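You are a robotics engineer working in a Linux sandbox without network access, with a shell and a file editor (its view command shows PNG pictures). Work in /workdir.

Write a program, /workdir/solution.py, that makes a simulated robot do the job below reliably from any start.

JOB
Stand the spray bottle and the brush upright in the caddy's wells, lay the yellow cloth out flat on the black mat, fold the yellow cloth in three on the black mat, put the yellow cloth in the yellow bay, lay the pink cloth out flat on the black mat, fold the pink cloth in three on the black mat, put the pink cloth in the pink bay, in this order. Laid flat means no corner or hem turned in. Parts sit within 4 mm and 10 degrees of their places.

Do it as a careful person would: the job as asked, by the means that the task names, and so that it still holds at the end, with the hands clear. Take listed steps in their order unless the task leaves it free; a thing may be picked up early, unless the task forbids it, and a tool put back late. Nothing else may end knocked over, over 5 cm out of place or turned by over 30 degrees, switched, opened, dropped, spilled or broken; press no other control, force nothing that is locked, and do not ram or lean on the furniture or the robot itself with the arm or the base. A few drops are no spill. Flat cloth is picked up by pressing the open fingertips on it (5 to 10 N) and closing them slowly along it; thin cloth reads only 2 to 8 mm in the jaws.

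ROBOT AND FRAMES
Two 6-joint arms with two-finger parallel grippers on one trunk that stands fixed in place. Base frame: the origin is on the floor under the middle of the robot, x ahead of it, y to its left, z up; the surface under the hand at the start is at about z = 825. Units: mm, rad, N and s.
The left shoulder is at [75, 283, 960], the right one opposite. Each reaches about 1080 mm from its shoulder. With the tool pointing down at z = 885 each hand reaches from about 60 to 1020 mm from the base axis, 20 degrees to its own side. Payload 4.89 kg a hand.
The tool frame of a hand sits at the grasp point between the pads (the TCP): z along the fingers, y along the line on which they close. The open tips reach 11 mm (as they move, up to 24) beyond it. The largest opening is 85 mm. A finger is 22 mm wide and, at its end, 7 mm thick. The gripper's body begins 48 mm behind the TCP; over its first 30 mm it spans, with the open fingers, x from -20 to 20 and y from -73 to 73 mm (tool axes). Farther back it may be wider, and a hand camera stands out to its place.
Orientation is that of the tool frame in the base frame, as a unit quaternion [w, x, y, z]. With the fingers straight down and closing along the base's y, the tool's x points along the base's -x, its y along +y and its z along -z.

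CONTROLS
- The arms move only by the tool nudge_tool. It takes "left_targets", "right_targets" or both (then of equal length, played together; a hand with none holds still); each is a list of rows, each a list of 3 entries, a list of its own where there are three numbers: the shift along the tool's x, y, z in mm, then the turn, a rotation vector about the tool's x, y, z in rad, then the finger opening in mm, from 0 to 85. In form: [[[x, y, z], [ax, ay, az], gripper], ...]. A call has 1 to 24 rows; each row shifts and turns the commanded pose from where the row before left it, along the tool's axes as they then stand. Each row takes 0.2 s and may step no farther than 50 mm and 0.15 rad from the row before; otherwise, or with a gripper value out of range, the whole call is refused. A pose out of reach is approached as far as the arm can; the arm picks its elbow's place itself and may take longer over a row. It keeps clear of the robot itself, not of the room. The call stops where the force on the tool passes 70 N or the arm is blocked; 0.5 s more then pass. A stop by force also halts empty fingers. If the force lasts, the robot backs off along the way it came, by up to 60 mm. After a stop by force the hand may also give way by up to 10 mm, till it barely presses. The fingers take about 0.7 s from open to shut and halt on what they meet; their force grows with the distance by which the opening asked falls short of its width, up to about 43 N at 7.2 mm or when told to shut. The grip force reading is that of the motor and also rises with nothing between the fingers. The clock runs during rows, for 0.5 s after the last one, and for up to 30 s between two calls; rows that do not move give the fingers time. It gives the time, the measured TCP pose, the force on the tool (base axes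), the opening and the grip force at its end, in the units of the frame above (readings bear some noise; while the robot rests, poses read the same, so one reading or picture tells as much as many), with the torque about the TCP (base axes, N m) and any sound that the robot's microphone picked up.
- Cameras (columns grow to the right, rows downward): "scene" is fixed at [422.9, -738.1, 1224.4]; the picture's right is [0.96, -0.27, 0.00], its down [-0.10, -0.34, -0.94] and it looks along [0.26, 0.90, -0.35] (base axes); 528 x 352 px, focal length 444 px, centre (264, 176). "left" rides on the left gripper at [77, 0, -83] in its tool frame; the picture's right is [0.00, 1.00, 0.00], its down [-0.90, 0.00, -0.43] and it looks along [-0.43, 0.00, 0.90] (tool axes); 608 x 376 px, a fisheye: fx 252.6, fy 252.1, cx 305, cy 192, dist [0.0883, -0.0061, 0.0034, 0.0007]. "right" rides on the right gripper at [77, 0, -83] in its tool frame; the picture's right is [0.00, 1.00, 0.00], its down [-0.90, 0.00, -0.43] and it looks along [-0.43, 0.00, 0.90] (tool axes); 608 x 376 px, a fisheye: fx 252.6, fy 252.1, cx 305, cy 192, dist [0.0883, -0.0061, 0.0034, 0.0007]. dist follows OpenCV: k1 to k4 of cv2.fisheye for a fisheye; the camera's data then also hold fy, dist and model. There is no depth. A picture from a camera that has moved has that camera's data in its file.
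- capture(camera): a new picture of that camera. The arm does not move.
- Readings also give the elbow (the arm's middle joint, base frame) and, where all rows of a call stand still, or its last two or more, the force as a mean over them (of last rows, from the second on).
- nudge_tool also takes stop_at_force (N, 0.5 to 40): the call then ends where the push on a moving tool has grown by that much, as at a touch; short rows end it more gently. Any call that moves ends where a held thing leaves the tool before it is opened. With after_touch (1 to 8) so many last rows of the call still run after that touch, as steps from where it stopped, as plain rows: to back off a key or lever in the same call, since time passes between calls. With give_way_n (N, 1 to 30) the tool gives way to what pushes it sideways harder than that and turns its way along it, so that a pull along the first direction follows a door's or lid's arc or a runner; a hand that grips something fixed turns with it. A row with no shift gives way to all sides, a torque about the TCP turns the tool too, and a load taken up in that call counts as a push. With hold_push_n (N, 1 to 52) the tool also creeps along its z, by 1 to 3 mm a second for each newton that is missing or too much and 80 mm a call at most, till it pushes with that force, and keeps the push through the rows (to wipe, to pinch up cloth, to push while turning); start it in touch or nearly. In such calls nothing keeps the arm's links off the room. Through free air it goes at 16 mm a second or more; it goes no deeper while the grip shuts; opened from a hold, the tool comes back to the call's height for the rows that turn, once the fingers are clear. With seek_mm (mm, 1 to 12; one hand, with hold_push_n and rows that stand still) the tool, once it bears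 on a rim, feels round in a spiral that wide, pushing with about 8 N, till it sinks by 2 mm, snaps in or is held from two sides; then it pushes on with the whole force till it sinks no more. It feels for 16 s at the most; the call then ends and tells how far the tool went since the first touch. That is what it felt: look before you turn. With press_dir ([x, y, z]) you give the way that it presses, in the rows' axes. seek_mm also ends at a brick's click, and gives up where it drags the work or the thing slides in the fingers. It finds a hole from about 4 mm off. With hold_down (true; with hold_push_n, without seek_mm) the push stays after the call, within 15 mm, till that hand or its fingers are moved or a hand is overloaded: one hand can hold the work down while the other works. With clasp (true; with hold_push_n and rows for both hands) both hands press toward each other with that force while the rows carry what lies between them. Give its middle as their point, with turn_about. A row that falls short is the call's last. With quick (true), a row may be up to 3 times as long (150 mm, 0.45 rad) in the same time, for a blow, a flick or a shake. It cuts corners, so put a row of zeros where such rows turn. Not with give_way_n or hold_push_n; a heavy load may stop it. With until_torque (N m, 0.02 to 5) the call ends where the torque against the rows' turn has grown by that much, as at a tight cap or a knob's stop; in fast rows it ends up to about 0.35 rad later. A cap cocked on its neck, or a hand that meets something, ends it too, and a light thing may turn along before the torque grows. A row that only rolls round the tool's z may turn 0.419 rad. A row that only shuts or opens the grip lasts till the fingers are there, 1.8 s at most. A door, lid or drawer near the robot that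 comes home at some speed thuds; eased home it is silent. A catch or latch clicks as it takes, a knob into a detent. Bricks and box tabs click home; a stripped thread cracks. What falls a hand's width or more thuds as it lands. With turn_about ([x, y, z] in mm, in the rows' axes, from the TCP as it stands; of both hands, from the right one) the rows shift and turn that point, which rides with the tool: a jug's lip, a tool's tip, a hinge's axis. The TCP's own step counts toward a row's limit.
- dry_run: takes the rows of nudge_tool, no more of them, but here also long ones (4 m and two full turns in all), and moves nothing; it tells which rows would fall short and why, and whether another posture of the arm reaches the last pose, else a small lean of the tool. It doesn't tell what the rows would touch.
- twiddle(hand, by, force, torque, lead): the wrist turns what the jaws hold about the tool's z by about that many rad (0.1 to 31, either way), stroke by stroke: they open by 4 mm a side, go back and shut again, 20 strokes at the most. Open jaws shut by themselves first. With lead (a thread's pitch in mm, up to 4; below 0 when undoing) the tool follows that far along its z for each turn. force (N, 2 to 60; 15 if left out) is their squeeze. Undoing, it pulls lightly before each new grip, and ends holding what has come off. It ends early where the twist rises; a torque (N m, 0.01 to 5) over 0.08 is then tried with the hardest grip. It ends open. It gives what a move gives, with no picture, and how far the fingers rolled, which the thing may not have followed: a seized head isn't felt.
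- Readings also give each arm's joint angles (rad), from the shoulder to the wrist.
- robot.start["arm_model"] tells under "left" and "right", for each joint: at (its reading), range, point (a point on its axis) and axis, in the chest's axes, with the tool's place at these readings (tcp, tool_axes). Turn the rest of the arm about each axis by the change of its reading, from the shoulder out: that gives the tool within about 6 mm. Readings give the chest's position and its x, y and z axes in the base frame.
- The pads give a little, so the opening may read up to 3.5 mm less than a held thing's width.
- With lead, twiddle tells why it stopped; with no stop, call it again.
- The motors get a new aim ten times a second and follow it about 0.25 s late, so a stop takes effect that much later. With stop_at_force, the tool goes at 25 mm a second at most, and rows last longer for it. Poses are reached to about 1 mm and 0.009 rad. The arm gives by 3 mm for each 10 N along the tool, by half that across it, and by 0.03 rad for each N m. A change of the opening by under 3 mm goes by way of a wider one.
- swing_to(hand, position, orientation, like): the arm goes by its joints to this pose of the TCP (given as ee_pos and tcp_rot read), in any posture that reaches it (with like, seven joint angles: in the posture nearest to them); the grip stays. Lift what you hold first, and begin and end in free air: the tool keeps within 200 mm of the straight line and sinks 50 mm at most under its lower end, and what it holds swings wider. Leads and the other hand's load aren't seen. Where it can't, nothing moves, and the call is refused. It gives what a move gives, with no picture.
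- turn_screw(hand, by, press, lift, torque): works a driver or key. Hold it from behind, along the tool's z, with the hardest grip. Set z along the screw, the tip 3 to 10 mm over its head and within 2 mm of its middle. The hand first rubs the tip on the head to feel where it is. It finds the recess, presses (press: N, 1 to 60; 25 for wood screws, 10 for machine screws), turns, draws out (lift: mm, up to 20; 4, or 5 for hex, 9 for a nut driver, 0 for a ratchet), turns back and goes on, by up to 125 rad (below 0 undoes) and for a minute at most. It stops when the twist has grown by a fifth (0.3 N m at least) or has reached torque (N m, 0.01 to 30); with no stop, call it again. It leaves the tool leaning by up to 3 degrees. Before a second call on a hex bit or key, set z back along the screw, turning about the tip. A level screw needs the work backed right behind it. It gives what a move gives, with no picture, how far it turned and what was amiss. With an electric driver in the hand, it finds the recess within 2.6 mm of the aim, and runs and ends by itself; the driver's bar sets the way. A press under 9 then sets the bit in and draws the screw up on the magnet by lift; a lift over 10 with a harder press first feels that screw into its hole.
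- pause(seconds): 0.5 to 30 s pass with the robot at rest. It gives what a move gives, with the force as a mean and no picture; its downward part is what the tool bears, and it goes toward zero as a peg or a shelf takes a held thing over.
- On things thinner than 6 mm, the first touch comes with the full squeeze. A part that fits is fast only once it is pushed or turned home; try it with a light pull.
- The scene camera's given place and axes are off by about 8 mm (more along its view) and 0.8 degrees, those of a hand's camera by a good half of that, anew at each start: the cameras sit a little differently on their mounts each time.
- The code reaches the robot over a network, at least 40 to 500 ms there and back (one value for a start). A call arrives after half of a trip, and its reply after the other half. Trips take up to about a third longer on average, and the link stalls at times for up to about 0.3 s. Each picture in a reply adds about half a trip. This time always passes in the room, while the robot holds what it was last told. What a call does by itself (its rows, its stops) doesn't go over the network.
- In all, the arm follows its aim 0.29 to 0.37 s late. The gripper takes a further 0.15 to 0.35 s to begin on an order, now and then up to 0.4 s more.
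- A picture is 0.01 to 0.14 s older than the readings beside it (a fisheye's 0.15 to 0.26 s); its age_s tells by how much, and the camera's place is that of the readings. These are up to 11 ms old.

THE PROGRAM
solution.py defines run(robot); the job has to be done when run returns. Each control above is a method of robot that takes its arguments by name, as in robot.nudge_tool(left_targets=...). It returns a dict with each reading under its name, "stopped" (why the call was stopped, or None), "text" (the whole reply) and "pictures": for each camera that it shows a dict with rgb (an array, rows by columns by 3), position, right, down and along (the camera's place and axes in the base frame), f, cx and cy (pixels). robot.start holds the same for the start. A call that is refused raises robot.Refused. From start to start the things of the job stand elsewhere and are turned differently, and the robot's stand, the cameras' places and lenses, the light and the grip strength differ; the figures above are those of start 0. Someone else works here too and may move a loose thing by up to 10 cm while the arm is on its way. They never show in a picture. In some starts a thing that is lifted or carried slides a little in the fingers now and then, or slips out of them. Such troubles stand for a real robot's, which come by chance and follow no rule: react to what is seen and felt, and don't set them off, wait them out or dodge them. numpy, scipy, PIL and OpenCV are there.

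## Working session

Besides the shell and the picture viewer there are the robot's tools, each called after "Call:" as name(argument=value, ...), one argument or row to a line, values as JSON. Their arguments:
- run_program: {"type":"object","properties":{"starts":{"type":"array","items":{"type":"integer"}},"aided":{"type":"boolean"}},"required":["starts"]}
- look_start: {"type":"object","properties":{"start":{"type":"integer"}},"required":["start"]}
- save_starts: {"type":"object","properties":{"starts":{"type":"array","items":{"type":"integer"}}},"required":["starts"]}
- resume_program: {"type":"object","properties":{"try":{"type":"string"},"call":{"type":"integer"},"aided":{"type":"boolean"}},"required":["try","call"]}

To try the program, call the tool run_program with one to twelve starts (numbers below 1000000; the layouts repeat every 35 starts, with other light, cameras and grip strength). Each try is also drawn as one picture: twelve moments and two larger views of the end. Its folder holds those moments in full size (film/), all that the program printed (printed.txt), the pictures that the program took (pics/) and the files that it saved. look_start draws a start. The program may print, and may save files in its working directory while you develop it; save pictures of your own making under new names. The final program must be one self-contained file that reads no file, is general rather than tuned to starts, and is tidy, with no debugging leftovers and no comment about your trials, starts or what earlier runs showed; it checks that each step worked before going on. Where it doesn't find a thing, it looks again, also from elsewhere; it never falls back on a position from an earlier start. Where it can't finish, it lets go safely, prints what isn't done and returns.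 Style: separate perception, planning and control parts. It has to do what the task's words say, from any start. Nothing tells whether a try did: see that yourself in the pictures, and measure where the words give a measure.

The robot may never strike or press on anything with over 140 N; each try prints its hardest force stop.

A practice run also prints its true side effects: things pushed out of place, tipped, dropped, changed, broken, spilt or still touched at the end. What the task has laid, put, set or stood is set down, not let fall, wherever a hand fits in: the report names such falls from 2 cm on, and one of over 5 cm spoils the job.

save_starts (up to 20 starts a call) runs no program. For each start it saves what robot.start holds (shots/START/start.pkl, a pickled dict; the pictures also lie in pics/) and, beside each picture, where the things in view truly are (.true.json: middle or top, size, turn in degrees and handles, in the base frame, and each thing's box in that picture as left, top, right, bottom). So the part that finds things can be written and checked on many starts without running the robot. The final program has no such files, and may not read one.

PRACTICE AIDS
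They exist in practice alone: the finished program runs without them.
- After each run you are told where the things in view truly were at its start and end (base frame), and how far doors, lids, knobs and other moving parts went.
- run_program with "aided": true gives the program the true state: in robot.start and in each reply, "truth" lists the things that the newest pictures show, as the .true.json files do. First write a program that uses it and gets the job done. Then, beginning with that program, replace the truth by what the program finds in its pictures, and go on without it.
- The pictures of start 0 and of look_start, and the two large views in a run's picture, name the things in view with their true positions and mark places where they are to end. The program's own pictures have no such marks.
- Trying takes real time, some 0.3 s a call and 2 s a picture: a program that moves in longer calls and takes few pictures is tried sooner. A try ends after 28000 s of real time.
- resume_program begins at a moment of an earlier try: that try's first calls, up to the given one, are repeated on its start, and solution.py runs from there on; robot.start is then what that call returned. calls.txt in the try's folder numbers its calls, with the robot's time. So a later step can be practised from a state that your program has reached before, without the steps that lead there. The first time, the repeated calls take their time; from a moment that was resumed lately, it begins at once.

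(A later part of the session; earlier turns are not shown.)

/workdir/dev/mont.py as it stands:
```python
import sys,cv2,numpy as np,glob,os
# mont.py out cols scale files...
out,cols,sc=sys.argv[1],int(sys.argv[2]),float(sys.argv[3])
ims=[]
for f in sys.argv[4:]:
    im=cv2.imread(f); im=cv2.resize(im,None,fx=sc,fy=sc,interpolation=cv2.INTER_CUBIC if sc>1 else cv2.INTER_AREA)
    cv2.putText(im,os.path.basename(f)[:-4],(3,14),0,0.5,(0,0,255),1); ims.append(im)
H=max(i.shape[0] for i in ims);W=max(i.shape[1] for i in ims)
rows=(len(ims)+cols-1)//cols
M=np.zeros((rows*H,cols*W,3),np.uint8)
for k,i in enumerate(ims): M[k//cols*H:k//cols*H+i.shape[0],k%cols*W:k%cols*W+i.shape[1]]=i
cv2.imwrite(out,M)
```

Call:
run_program(
  starts=[7,42,77,112,147,182],
  aided=true,
)

```text
start 7: the program crashed; ended at 53 s after 19 calls; force stops 0; side effects: none; picture: runs/007_start7/film.png
truly, at the start (base frame, mm): screen spray bottle middle [775.0, 413.0, 882.0], turned -171.0 degrees; dusting brush middle [800.0, 310.0, 867.0], turned -35.0 degrees; yellow cloth middle [748.0, 250.0, 841.0]; black mat top [541.0, 42.0, 827.0], turned -135.0 degrees; yellow bay top [749.0, -93.0, 829.0], turned -45.0 degrees; pink cloth middle [907.0, 97.0, 846.0]; pink bay top [834.0, -177.0, 829.0], turned -45.0 degrees; cleaning caddy middle [774.0, -152.0, 841.0], turned -45.0 degrees; folded blue t-shirt middle [572.0, 528.0, 771.0], turned -44.0 degrees; folded blue t-shirt middle [567.0, 528.0, 750.0], turned -46.0 degrees
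truly, at the end (base frame, mm): screen spray bottle middle [775.0, 413.0, 882.0], turned -171.0 degrees; dusting brush middle [800.0, 310.0, 867.0], turned -35.0 degrees; yellow cloth middle [749.0, 251.0, 841.0]; black mat top [541.0, 42.0, 827.0], turned -135.0 degrees; yellow bay top [749.0, -93.0, 829.0], turned -45.0 degrees; pink cloth middle [907.0, 97.0, 846.0]; pink bay top [834.0, -177.0, 829.0], turned -45.0 degrees; cleaning caddy middle [774.0, -152.0, 841.0], turned -45.0 degrees; folded blue t-shirt middle [572.0, 528.0, 771.0], turned -44.0 degrees; folded blue t-shirt middle [567.0, 528.0, 750.0], turned -46.0 degrees
mat [541.89  41.07 827.  ] -45.00093816159989 {'left': array([ 6.68,  1.05, -2.26,  0.  , -0.  , -0.01]), 'right': array([ 0.9 , -0.22,  5.72,  0.  ,  0.01,  0.01])} 0.10004294329544527
cal t 16.6 wall 34
{'name': 'black mat', 'top': [541.0, 42.0, 827.0], 'size': [306.0, 306.0], 'yaw': -135.0}
across 1 inset 28
  grab left Corner(at=array([-102.98,  268.62]), inward=array([0.95, 0.31]), angle=np.float64(99.69842446387618), sharpness=np.float64(0.7647581691893883)) yaw -27.0
touch t 29.6 l [683.1, 291.1, 850.6] F[-0.6, 0.9, 3.1] w39.7 wall 53
closed t 41.9 l [682.4, 290.9, 850.9] F[0.1, -1.6, 3.8] w0.6 wall 90
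laid t 50.4 l [682.9, 182.2, 877.8] F[0.0, -0.2, 1.0] w0.6 wall 106
Traceback (most recent call last):
  File "solution.py", line 467, in run
    print([(norm(c.at - a).round(), c.sharpness.round(2)) for c in o.corners])
                                                                   ^^^^^^^^^
AttributeError: 'NoneType' object has no attribute 'corners'

start 42: the program crashed; ended at 75 s after 31 calls; force stops 0; side effects: none; picture: runs/007_start42/film.png
truly, at the start (base frame, mm): screen spray bottle middle [775.0, 413.0, 882.0], turned -171.0 degrees; dusting brush middle [800.0, 310.0, 867.0], turned -35.0 degrees; yellow cloth middle [748.0, 250.0, 841.0]; black mat top [541.0, 42.0, 827.0], turned -135.0 degrees; yellow bay top [749.0, -92.0, 829.0], turned -45.0 degrees; pink cloth middle [907.0, 97.0, 846.0]; pink bay top [834.0, -177.0, 829.0], turned -45.0 degrees; cleaning caddy middle [774.0, -152.0, 841.0], turned -45.0 degrees; folded blue t-shirt middle [572.0, 528.0, 771.0], turned -44.0 degrees
truly, at the end (base frame, mm): screen spray bottle middle [775.0, 413.0, 882.0], turned -171.0 degrees; dusting brush middle [800.0, 310.0, 867.0], turned -35.0 degrees; yellow cloth middle [661.0, -51.0, 842.0]; black mat top [541.0, 42.0, 827.0], turned -135.0 degrees; yellow bay top [749.0, -92.0, 829.0], turned -45.0 degrees; pink cloth middle [907.0, 97.0, 846.0]; pink bay top [834.0, -177.0, 829.0], turned -45.0 degrees; cleaning caddy middle [774.0, -152.0, 841.0], turned -45.0 degrees; folded blue t-shirt middle [572.0, 528.0, 771.0], turned -44.0 degrees; folded blue t-shirt middle [567.0, 528.0, 750.0], turned -46.0 degrees
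mat [540.76  41.55 827.  ] -44.99093574076673 {'left': array([ 0.28,  3.31, -4.44, -0.01, -0.01, -0.01]), 'right': array([-5.64,  1.61,  7.93, -0.  ,  0.01,  0.01])} 0.09173223646290418
cal t 15.3 wall 30
{'name': 'black mat', 'top': [541.0, 42.0, 827.0], 'size': [306.0, 306.0], 'yaw': -135.0}
across 0 inset 20
  grab left Corner(at=array([-101.96,  267.25]), inward=array([0.92, 0.38]), angle=np.float64(97.54442441073142), sharpness=np.float64(0.7256730207901192)) yaw 68.0
touch t 25.9 l [676.5, 294.7, 850.0] F[-0.7, 0.2, 0.9] w40.4 wall 46
closed t 33.6 l [676.5, 294.6, 850.8] F[-0.3, 0.3, 3.4] w2.5 wall 68
laid t 41.5 l [683.1, 181.9, 877.0] F[0.2, -0.2, 0.1] w2.0 wall 104
[(np.float64(30.0), np.float64(0.0)), (np.float64(205.0), np.float64(0.01)), (np.float64(32.0), np.float64(0.02))]
  grab right Corner(at=array([-57.14,   3.58]), inward=array([0.56, 0.83]), angle=np.float64(143.17566731411623), sharpness=np.float64(0.005301746684553397)) yaw 101.0
touch t 48.8 r [522.5, 87.8, 852.0] F[-0.3, -2.6, 7.2] w40.4 wall 130
closed t 52.2 r [523.0, 88.5, 853.5] F[1.1, 0.4, 12.1] w4.5 wall 146
span 186.5564257805129
yaws [  0.01 -89.99]
taut t 64.2 l [483.1, 109.9, 1107.2] F[-0.3, 0.5, 0.0] w0.0 r [514.9, -199.7, 1116.6] F[-0.1, 0.5, -0.5] w4.2 wall 192
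span 311.37077576420046
laid t 69.1 l [509.6, 230.3, 855.6] F[0.8, -0.2, -1.2] w0.0 r [728.7, 15.2, 859.1] F[0.0, 0.3, 3.7] w4.2 wall 217
[(np.float64(293.0), np.float64(0.57))]
Traceback (most recent call last):
  File "solution.py", line 469, in run
    c = max([c for c in o.corners if 150 < norm(c.at - a) < 275], key=lambda c: c.sharpness + 0.05 - abs(norm(c.at - a) - 230) / 1000)
ValueError: max() iterable argument is empty

start 77: the program ran to its end; ended at 99 s after 44 calls; force stops 0; side effects: none; picture: runs/007_start77/film.png
truly, at the start (base frame, mm): screen spray bottle middle [775.0, 413.0, 882.0], turned -171.0 degrees; dusting brush middle [800.0, 310.0, 867.0], turned -35.0 degrees; yellow cloth middle [748.0, 250.0, 841.0]; black mat top [541.0, 42.0, 827.0], turned -135.0 degrees; yellow bay top [749.0, -92.0, 829.0], turned -45.0 degrees; pink cloth middle [907.0, 97.0, 846.0]; pink bay top [834.0, -177.0, 829.0], turned -45.0 degrees; cleaning caddy middle [774.0, -152.0, 841.0], turned -45.0 degrees
truly, at the end (base frame, mm): screen spray bottle middle [775.0, 413.0, 882.0], turned -171.0 degrees; dusting brush middle [800.0, 310.0, 867.0], turned -35.0 degrees; yellow cloth middle [466.0, 109.0, 832.0]; black mat top [541.0, 42.0, 827.0], turned -135.0 degrees; yellow bay top [749.0, -92.0, 829.0], turned -45.0 degrees; pink cloth middle [907.0, 97.0, 846.0]; pink bay top [834.0, -177.0, 829.0], turned -45.0 degrees; cleaning caddy middle [774.0, -152.0, 841.0], turned -45.0 degrees; folded blue t-shirt middle [572.0, 528.0, 771.0], turned -44.0 degrees; folded blue t-shirt middle [567.0, 528.0, 750.0], turned -46.0 degrees
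mat [540.4   41.96 827.  ] -45.148807252123554 {'left': array([ 2.08,  0.68,  5.54,  0.  , -0.01,  0.  ]), 'right': array([ 3.05, -3.29, -6.8 , -0.  ,  0.01,  0.01])} 0.11286506997552614
cal t 14.8 wall 40
{'name': 'black mat', 'top': [541.0, 42.0, 827.0], 'size': [306.0, 306.0], 'yaw': -135.0}
across 0 inset 28
  grab left Corner(at=array([-104.  ,  268.35]), inward=array([0.94, 0.35]), angle=np.float64(99.15896578131509), sharpness=np.float64(0.7273560510065467)) yaw 65.0
touch t 24.4 l [682.4, 293.6, 850.9] F[-0.9, -0.3, 0.1] w40.0 wall 58
closed t 28.0 l [682.2, 293.1, 850.9] F[1.1, 0.5, 2.7] w2.2 wall 71
laid t 35.3 l [681.0, 182.2, 876.9] F[0.0, 0.3, -0.8] w2.2 wall 105
[(np.float64(31.0), np.float64(0.0)), (np.float64(31.0), np.float64(0.03)), (np.float64(81.0), np.float64(0.38)), (np.float64(216.0), np.float64(0.81)), (np.float64(74.0), np.float64(0.0))]
  grab right Corner(at=array([ 51.57, -10.85]), inward=array([-0.26,  0.96]), angle=np.float64(90.12819527599041), sharpness=np.float64(0.8125266436975922)) yaw -30.0
touch t 42.2 r [583.5, 21.1, 852.2] F[0.0, -1.7, 3.8] w40.4 wall 134
closed t 50.2 r [583.5, 21.6, 854.0] F[1.7, 1.9, 7.5] w3.0 wall 172
span 189.26378417436337
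yaws [-0.15 89.85]
taut t 57.0 l [338.3, -24.9, 1117.0] F[1.8, -2.8, 0.0] w2.2 r [495.5, -181.6, 1117.3] F[-2.3, 2.0, -0.4] w3.0 wall 204
span 221.961302933642
laid t 60.6 l [540.1, 196.9, 854.7] F[1.7, -3.1, 3.2] w2.2 r [696.0, 39.5, 853.9] F[-2.6, 1.4, 3.8] w2.5 wall 222
[(np.float64(156.0), np.float64(0.59)), (np.float64(191.0), np.float64(0.58)), (np.float64(234.0), np.float64(0.19))]
  grab right Corner(at=array([ 24.13, -26.25]), inward=array([-0.11,  0.99]), angle=np.float64(87.93901921915551), sharpness=np.float64(0.5756052998599717)) yaw -39.0
touch t 70.1 r [556.2, 26.6, 851.8] F[-1.2, -0.8, 3.5] w40.4 wall 263
closed t 77.9 r [556.4, 26.6, 853.3] F[0.0, -0.1, 8.0] w0.0 wall 298
span 171.3435437943315
yaws [-0.15 89.85]
taut t 85.7 l [343.1, -30.1, 1116.6] F[-0.7, 0.3, 0.1] w2.2 r [507.9, -195.2, 1117.3] F[-0.4, -1.0, 0.4] w0.0 wall 329
span 233.27567382819836
laid t 89.5 l [536.7, 201.3, 855.6] F[1.0, -0.1, 0.6] w2.2 r [700.2, 35.0, 854.8] F[-0.1, 1.2, -0.5] w0.0 wall 345
[(np.float64(56.0), np.float64(0.0)), (np.float64(200.0), np.float64(0.13)), (np.float64(256.0), np.float64(0.05)), (np.float64(258.0), np.float64(0.46)), (np.float64(138.0), np.float64(0.0))]
end t 99.1 wall 383

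start 112: the program crashed; ended at 41 s after 19 calls; force stops 0; side effects: none; picture: runs/007_start112/film.png
truly, at the start (base frame, mm): screen spray bottle middle [775.0, 413.0, 882.0], turned -171.0 degrees; dusting brush middle [800.0, 310.0, 867.0], turned -35.0 degrees; yellow cloth middle [748.0, 250.0, 841.0]; black mat top [541.0, 42.0, 827.0], turned -135.0 degrees; yellow bay top [749.0, -92.0, 829.0], turned -45.0 degrees; pink cloth middle [907.0, 97.0, 846.0]; pink bay top [834.0, -177.0, 829.0], turned -45.0 degrees; cleaning caddy middle [774.0, -152.0, 841.0], turned -45.0 degrees; folded blue t-shirt middle [572.0, 528.0, 771.0], turned -44.0 degrees; folded blue t-shirt middle [567.0, 528.0, 750.0], turned -46.0 degrees; orange t-shirt middle [342.0, 894.0, 742.0]
truly, at the end (base frame, mm): screen spray bottle middle [775.0, 413.0, 882.0], turned -171.0 degrees; dusting brush middle [800.0, 310.0, 867.0], turned -35.0 degrees; yellow cloth middle [748.0, 250.0, 841.0]; black mat top [541.0, 42.0, 827.0], turned -135.0 degrees; yellow bay top [749.0, -92.0, 829.0], turned -45.0 degrees; pink cloth middle [907.0, 97.0, 846.0]; pink bay top [834.0, -177.0, 829.0], turned -45.0 degrees; cleaning caddy middle [774.0, -152.0, 841.0], turned -45.0 degrees; folded blue t-shirt middle [572.0, 528.0, 771.0], turned -44.0 degrees; folded blue t-shirt middle [567.0, 528.0, 750.0], turned -46.0 degrees
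mat [541.27  42.07 827.  ] -44.94423253076223 {'left': array([-2.87, -1.2 , 12.51,  0.  , -0.01, -0.  ]), 'right': array([-3.62, -1.07, -2.56,  0.  , -0.  ,  0.01])} 0.06239212796543686
cal t 18.6 wall 46
{'name': 'black mat', 'top': [541.0, 42.0, 827.0], 'size': [306.0, 306.0], 'yaw': -135.0}
across 0 inset 28
  grab left Corner(at=array([ -0.41, 225.37]), inward=array([0.01, 1.  ]), angle=np.float64(83.62948745470118), sharpness=np.float64(0.7077093742939617)) yaw -45.0
touch t 30.5 l [593.7, 115.7, 954.9] F[0.0, -0.3, 0.1] w39.8 wall 60
closed t 33.5 l [593.8, 115.8, 954.9] F[0.3, 0.2, 0.3] w0.0 wall 63
laid t 39.0 l [682.2, 179.8, 878.2] F[0.2, -0.7, -0.4] w0.0 wall 72
Traceback (most recent call last):
  File "solution.py", line 467, in run
    print([(norm(c.at - a).round(), c.sharpness.round(2)) for c in o.corners])
                                                                   ^^^^^^^^^
AttributeError: 'NoneType' object has no attribute 'corners'

start 147: the program crashed; ended at 39 s after 19 calls; force stops 0; side effects: none; picture: runs/007_start147/film.png
truly, at the start (base frame, mm): screen spray bottle middle [775.0, 413.0, 882.0], turned -171.0 degrees; dusting brush middle [800.0, 310.0, 867.0], turned -35.0 degrees; yellow cloth middle [748.0, 250.0, 841.0]; black mat top [541.0, 42.0, 827.0], turned -135.0 degrees; yellow bay top [749.0, -92.0, 829.0], turned -45.0 degrees; pink cloth middle [907.0, 97.0, 846.0]; pink bay top [834.0, -177.0, 829.0], turned -45.0 degrees; folded blue t-shirt middle [572.0, 528.0, 771.0], turned -44.0 degrees; folded blue t-shirt middle [567.0, 528.0, 750.0], turned -46.0 degrees; cleaning caddy middle [774.0, -152.0, 841.0], turned -45.0 degrees
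truly, at the end (base frame, mm): screen spray bottle middle [775.0, 413.0, 882.0], turned -171.0 degrees; dusting brush middle [800.0, 310.0, 867.0], turned -35.0 degrees; yellow cloth middle [748.0, 250.0, 841.0]; black mat top [541.0, 42.0, 827.0], turned -135.0 degrees; yellow bay top [749.0, -92.0, 829.0], turned -45.0 degrees; pink cloth middle [907.0, 97.0, 846.0]; pink bay top [834.0, -177.0, 829.0], turned -45.0 degrees; cleaning caddy middle [774.0, -152.0, 841.0], turned -45.0 degrees; folded blue t-shirt middle [572.0, 528.0, 771.0], turned -44.0 degrees; folded blue t-shirt middle [567.0, 528.0, 750.0], turned -46.0 degrees
mat [541.26  42.07 827.  ] -45.11240582158877 {'left': array([ 4.81,  0.  ,  5.5 ,  0.  , -0.01, -0.  ]), 'right': array([-1.97,  3.44,  0.76,  0.01,  0.01,  0.01])} 0.07952659861274669
cal t 16.2 wall 41
{'name': 'black mat', 'top': [541.0, 42.0, 827.0], 'size': [306.0, 306.0], 'yaw': -135.0}
across 0 inset 28
  grab left Corner(at=array([ -0.22, 223.79]), inward=array([-0.,  1.]), angle=np.float64(83.08523857179203), sharpness=np.float64(0.6253334007431163)) yaw -45.0
touch t 28.2 l [594.4, 116.0, 951.8] F[0.0, 0.1, -0.4] w40.4 wall 55
closed t 31.2 l [594.3, 116.0, 951.6] F[0.6, 0.0, -0.5] w0.2 wall 59
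laid t 37.0 l [682.8, 182.4, 876.1] F[0.2, 0.0, -0.3] w0.2 wall 70
Traceback (most recent call last):
  File "solution.py", line 467, in run
    print([(norm(c.at - a).round(), c.sharpness.round(2)) for c in o.corners])
                                                                   ^^^^^^^^^
AttributeError: 'NoneType' object has no attribute 'corners'

start 182: the program ran to its end; ended at 110 s after 45 calls; force stops 0; side effects: none; picture: runs/007_start182/film.png
truly, at the start (base frame, mm): screen spray bottle middle [775.0, 413.0, 882.0], turned -171.0 degrees; dusting brush middle [800.0, 310.0, 867.0], turned -35.0 degrees; yellow cloth middle [748.0, 250.0, 841.0]; black mat top [541.0, 42.0, 827.0], turned -135.0 degrees; yellow bay top [749.0, -93.0, 829.0], turned -45.0 degrees; pink cloth middle [907.0, 97.0, 846.0]; pink bay top [834.0, -177.0, 829.0], turned -45.0 degrees; folded blue t-shirt middle [572.0, 528.0, 771.0], turned -44.0 degrees; folded blue t-shirt middle [567.0, 528.0, 750.0], turned -46.0 degrees; cleaning caddy middle [774.0, -152.0, 841.0], turned -45.0 degrees
truly, at the end (base frame, mm): screen spray bottle middle [775.0, 413.0, 882.0], turned -171.0 degrees; dusting brush middle [800.0, 310.0, 867.0], turned -35.0 degrees; yellow cloth middle [593.0, 81.0, 831.0]; black mat top [541.0, 42.0, 827.0], turned -135.0 degrees; yellow bay top [749.0, -93.0, 829.0], turned -45.0 degrees; pink cloth middle [907.0, 97.0, 846.0]; pink bay top [834.0, -177.0, 829.0], turned -45.0 degrees; cleaning caddy middle [774.0, -152.0, 841.0], turned -45.0 degrees; folded blue t-shirt middle [572.0, 528.0, 771.0], turned -44.0 degrees; folded blue t-shirt middle [567.0, 528.0, 750.0], turned -46.0 degrees
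mat [541.55  41.63 827.  ] -44.93615653078799 {'left': array([ 3.2 , -1.54, -7.57, -0.01, -0.01, -0.  ]), 'right': array([-4.76, -2.65, -7.28,  0.  ,  0.  ,  0.  ])} 0.07270021349258282
cal t 16.8 wall 42
{'name': 'black mat', 'top': [541.0, 42.0, 827.0], 'size': [306.0, 306.0], 'yaw': -135.0}
across 1 inset 20
  grab left Corner(at=array([ -0.47, 224.78]), inward=array([0., 1.]), angle=np.float64(83.34139784677217), sharpness=np.float64(0.5964601614186109)) yaw 45.0
touch t 28.0 l [713.7, 214.8, 851.2] F[-0.6, 0.3, 2.6] w40.4 wall 61
closed t 36.0 l [714.1, 214.6, 851.2] F[0.7, 1.9, 3.7] w1.6 wall 99
laid t 44.7 l [684.0, 183.0, 878.3] F[-0.1, 0.0, 0.2] w1.6 wall 143
[(np.float64(175.0), np.float64(0.55)), (np.float64(140.0), np.float64(0.0)), (np.float64(77.0), np.float64(0.0)), (np.float64(47.0), np.float64(0.0)), (np.float64(37.0), np.float64(0.0))]
  grab right Corner(at=array([-62.13,  37.46]), inward=array([0.2 , 0.98]), angle=np.float64(90.11382691367677), sharpness=np.float64(0.5466043247456115)) yaw 34.0
touch t 52.1 r [539.6, 123.5, 880.3] F[-0.3, 0.3, 0.7] w39.7 wall 171
closed t 55.2 r [539.6, 123.5, 880.4] F[-0.2, -0.8, 0.2] w0.0 wall 181
span 156.2672390490086
yaws [-89.94 180.06]
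taut t 67.0 l [353.0, -38.4, 1116.9] F[0.2, -0.4, -0.2] w1.6 r [505.8, -191.3, 1116.2] F[0.1, 0.5, -1.0] w0.0 wall 222
span 216.16368797742143
laid t 71.2 l [544.2, 195.8, 855.3] F[-0.1, 0.5, 0.6] w1.6 r [696.9, 43.2, 854.2] F[0.4, 0.8, 0.2] w0.0 wall 242
[(np.float64(238.0), np.float64(0.14)), (np.float64(264.0), np.float64(0.15)), (np.float64(253.0), np.float64(0.0)), (np.float64(144.0), np.float64(0.03))]
  grab right Corner(at=array([-154.68, -122.03]), inward=array([0.68, 0.73]), angle=np.float64(83.20185108806407), sharpness=np.float64(0.13627571854430404)) yaw 2.0
touch t 82.8 r [366.9, 64.8, 851.5] F[-2.6, 0.8, 8.6] w40.3 wall 287
closed t 86.2 r [367.0, 65.3, 853.2] F[-0.5, 1.1, 13.9] w2.6 wall 301
span 220.13770690183912
yaws [-89.94 180.06]
taut t 93.8 l [331.6, -15.5, 1116.6] F[1.1, -1.9, 0.4] w2.0 r [493.6, -178.8, 1115.4] F[-2.4, 2.3, 0.2] w2.4 wall 336
span 230.02680278611012
laid t 97.8 l [540.6, 200.9, 855.6] F[1.4, -1.9, 0.1] w2.0 r [699.8, 39.0, 855.2] F[-0.9, 0.7, -0.3] w2.4 wall 354
[(np.float64(78.0), np.float64(0.06)), (np.float64(108.0), np.float64(0.28)), (np.float64(270.0), np.float64(0.24))]
end t 110.0 wall 400
```

```bash
cd /workdir; ls runs/007_start77 runs/007_start77/pics | grep -v json | tr '\n' ' '; python3 dev/mont.py dev/a.png 5 0.35 runs/007_start77/top_*.jpg runs/007_start182/top_*.jpg; python3 dev/mont.py dev/v.png 3 1 $(ls runs/007_start77/pics/*.png | tail -n +9 | head -9); cat runs/007_start77/calls.txt | tr '\n' ';'
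```

```text
runs/007_start77: calls.txt film film.png pics printed.txt solution.py top_01.jpg top_02.jpg top_03.jpg top_04.jpg top_05.jpg  runs/007_start77/pics: 000_left.png 000_right.png 000_scene.png 003_left.png 005_left.png 007_right.png 010_right.png 012_left.png 018_left.png 020_scene.png 024_right.png 029_right.png 033_scene.png 038_right.png 044_right.png 048_scene.png 053_right.png 057_right.png 1 6.2 s nudge_tool;2 6.3 s capture;3 9.5 s nudge_tool;4 9.6 s capture;5 10.5 s nudge_tool;6 10.6 s capture;7 14.8 s nudge_tool;8 14.8 s capture;9 18.4 s nudge_tool;10 18.4 s capture;11 22.1 s nudge_tool;12 24.4 s nudge_tool;13 28.0 s nudge_tool;14 28.1 s capture;15 31.9 s nudge_tool;16 31.9 s capture;17 35.3 s nudge_tool;18 37.2 s nudge_tool;19 37.3 s capture;20 41.1 s nudge_tool;21 42.2 s nudge_tool;22 50.2 s nudge_tool;23 50.2 s capture;24 54.5 s nudge_tool;25 57.0 s nudge_tool;26 57.0 s capture;27 60.6 s nudge_tool;28 62.5 s nudge_tool;29 65.0 s nudge_tool;30 65.1 s capture;31 69.0 s nudge_tool;32 70.1 s nudge_tool;33 77.9 s nudge_tool;34 78.0 s capture;35 82.6 s nudge_tool;36 85.7 s nudge_tool;37 85.8 s capture;38 89.5 s nudge_tool;39 91.5 s nudge_tool;40 94.0 s nudge_tool;41 94.1 s capture;42 96.8 s nudge_tool;43 99.1 s nudge_tool;44 99.2 s capture;
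```

View /workdir/dev/a.png

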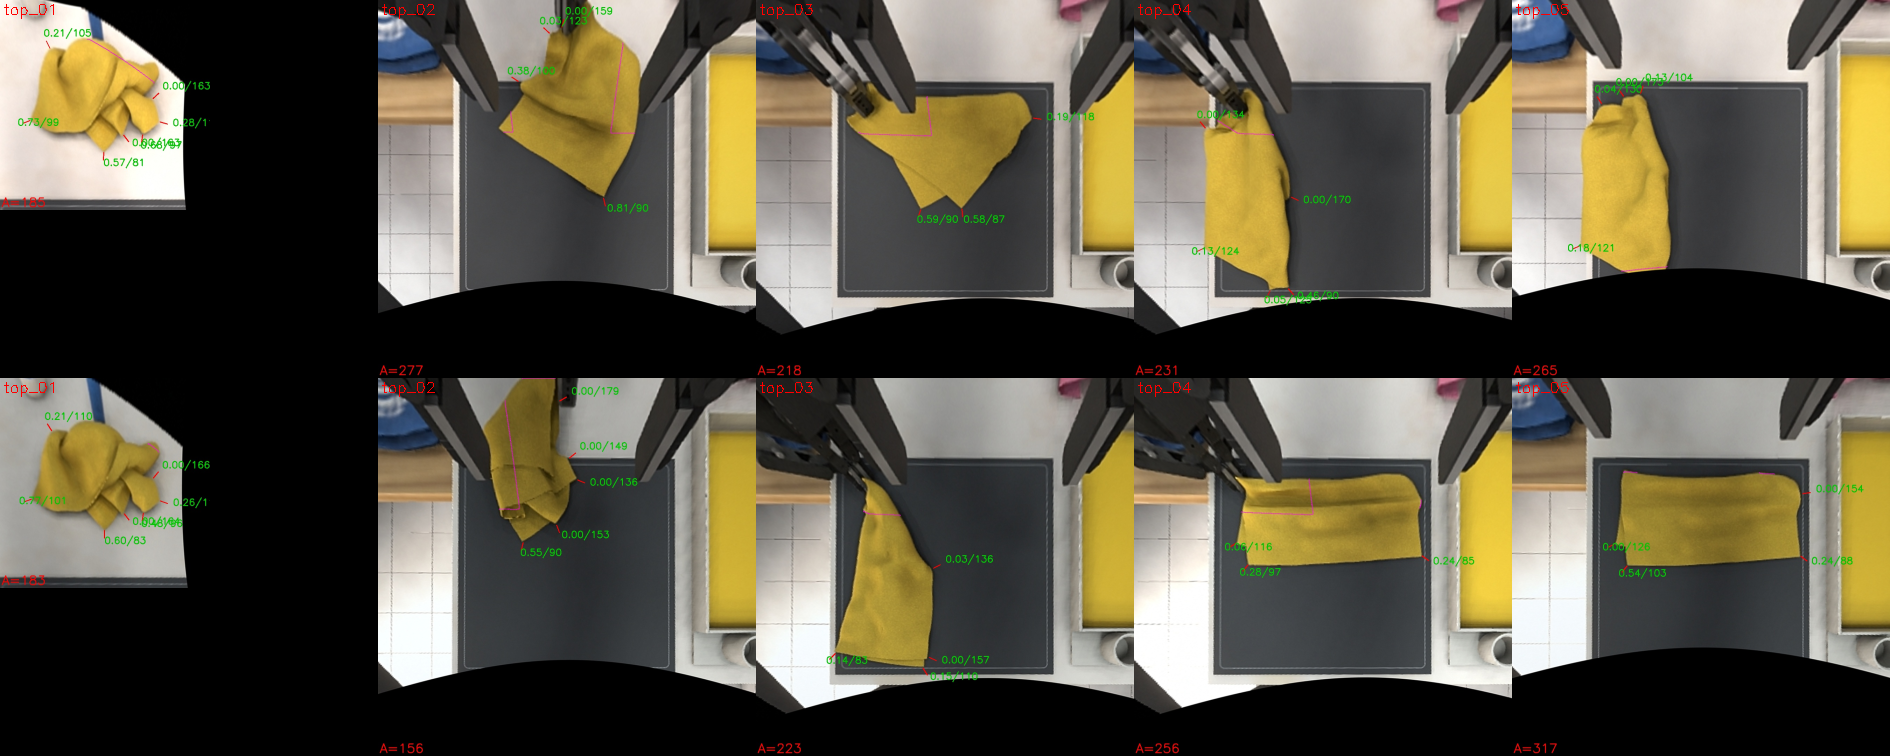

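View /workdir/dev/v.png

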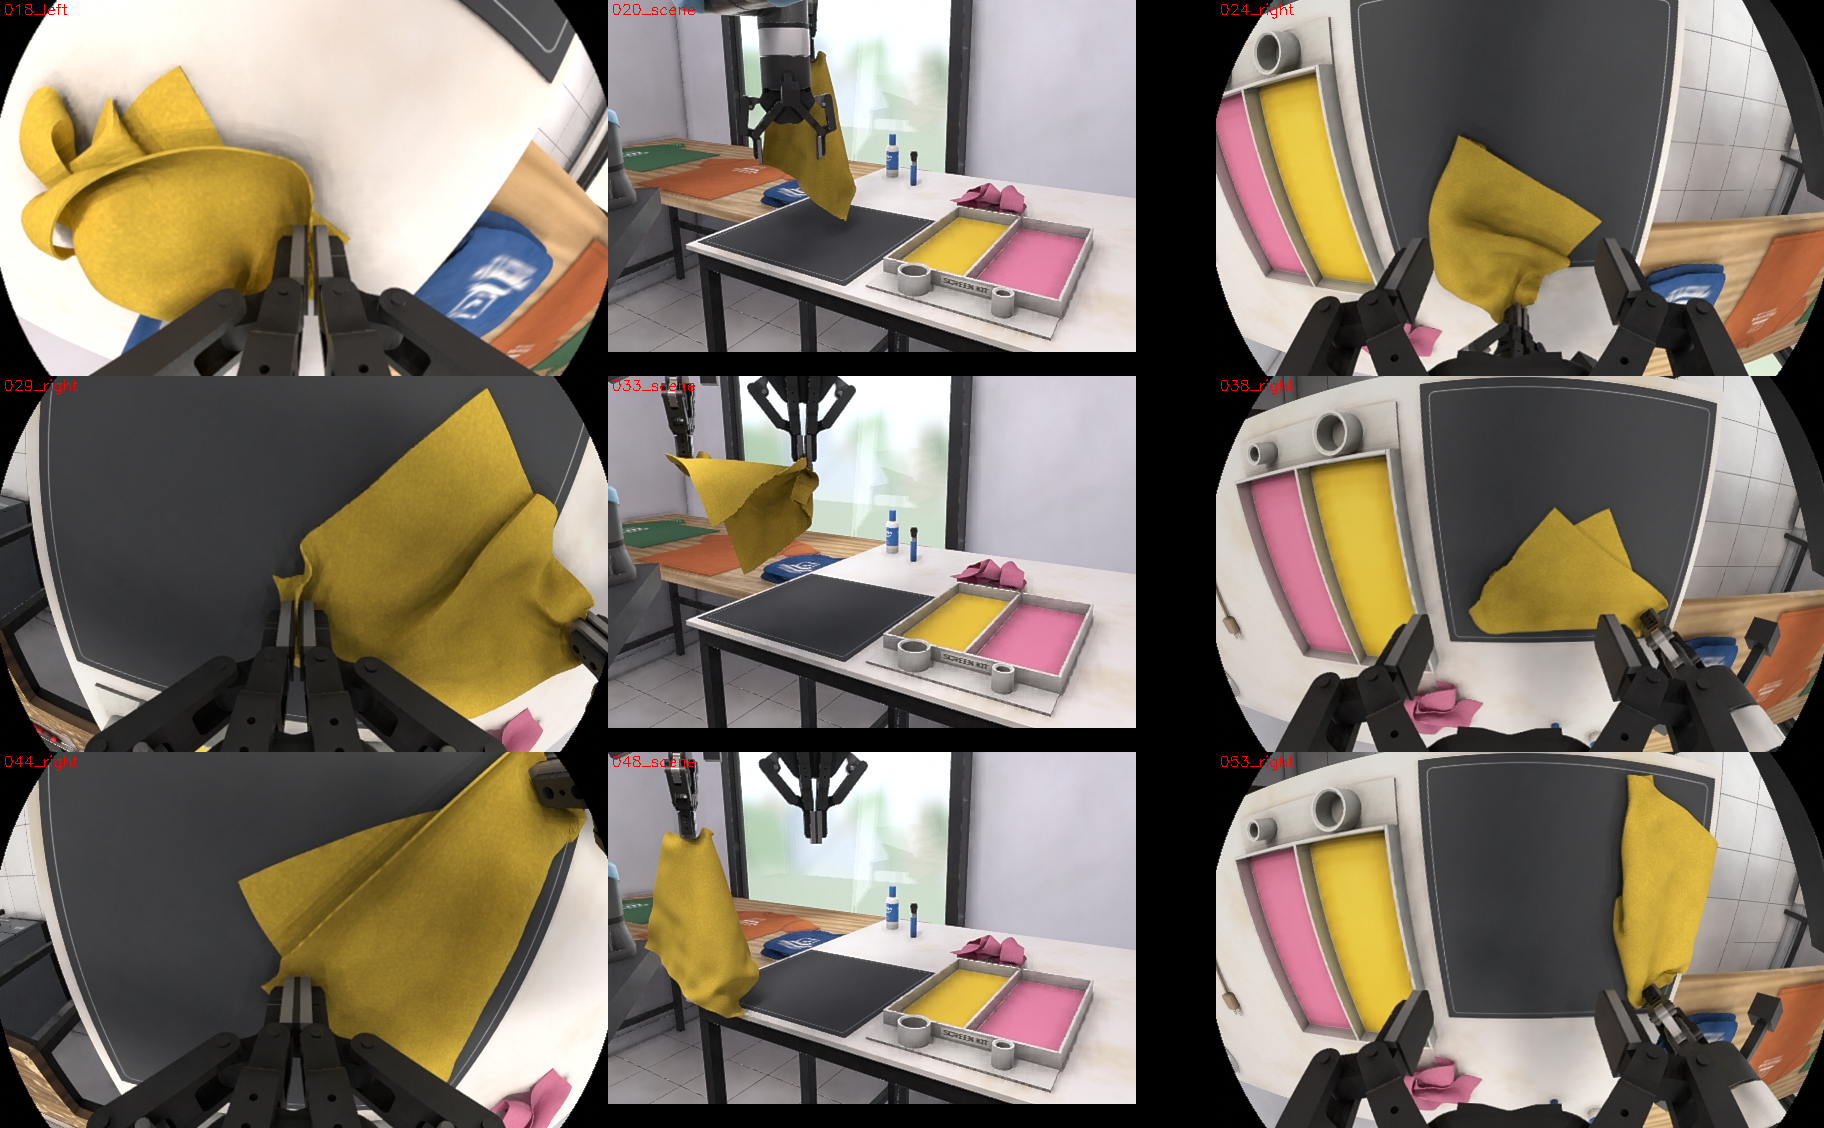

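```bash
cd /workdir; cat runs/007_start112/calls.txt | tr '\n' ';'; for f in runs/007_start112/pics/*left.json; do echo $f $(cut -c1-110 $f); done; python3 - <<'E'
import cv2,numpy as np
def crop(f,x,y,w,h,s):
    return cv2.resize(cv2.imread(f)[y:y+h,x:x+w],(600,600),interpolation=cv2.INTER_CUBIC)
p='runs/007_start77/pics/'
a=[crop(p+'024_right.png',190,110,230,230,3),crop(p+'033_scene.png',40,40,190,190,3),crop(p+'038_right.png',240,90,230,230,3)]
import glob
fs=sorted(glob.glob('runs/007_start42/pics/*.png'))[8:]; print(fs)
b=[cv2.resize(cv2.imread(f),(600,371)) for f in fs[:6]]
cv2.imwrite('dev/v.png',np.vstack([np.hstack(a),np.hstack(b[:3]),np.hstack(b[3:6])]))
E
```

```text
1 8.3 s nudge_tool;2 8.5 s capture;3 12.9 s nudge_tool;4 13.0 s capture;5 14.1 s nudge_tool;6 14.2 s capture;7 18.6 s nudge_tool;8 18.7 s capture;9 22.7 s nudge_tool;10 22.8 s capture;11 24.9 s nudge_tool;12 30.5 s nudge_tool;13 33.5 s nudge_tool;14 33.6 s capture;15 35.6 s nudge_tool;16 35.7 s capture;17 39.0 s nudge_tool;18 41.1 s nudge_tool;19 41.2 s capture;runs/007_start112/pics/000_left.json {"position": [305.4, 664.9, 1157.8], "right": [-0.0014, 1.0, 0.0008], "down": [0.9028, 0.0009, 0.43], "along":
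runs/007_start112/pics/003_left.json {"position": [525.2, 41.9, 1139.7], "right": [-0.8667, 0.4988, 0.0026], "down": [0.4507, 0.781, 0.4323], "alon
runs/007_start112/pics/005_left.json {"position": [601.8, 17.0, 1084.3], "right": [-0.4877, -0.8731, 0.0038], "down": [-0.7887, 0.4424, 0.427], "al
runs/007_start112/pics/013_left.json {"position": [601.7, 34.6, 1084.8], "right": [-0.5236, -0.8492, 0.0692], "down": [-0.7736, 0.5078, 0.3789], "a
runs/007_start112/pics/018_left.json {"position": [662.0, 79.5, 1037.6], "right": [-0.4792, -0.8776, 0.0082], "down": [-0.7907, 0.4358, 0.4302], "a
['runs/007_start42/pics/019_left.png', 'runs/007_start42/pics/021_scene.png', 'runs/007_start42/pics/025_right.png', 'runs/007_start42/pics/030_right.png', 'runs/007_start42/pics/036_scene.png', 'runs/007_start42/pics/041_right.png']
```

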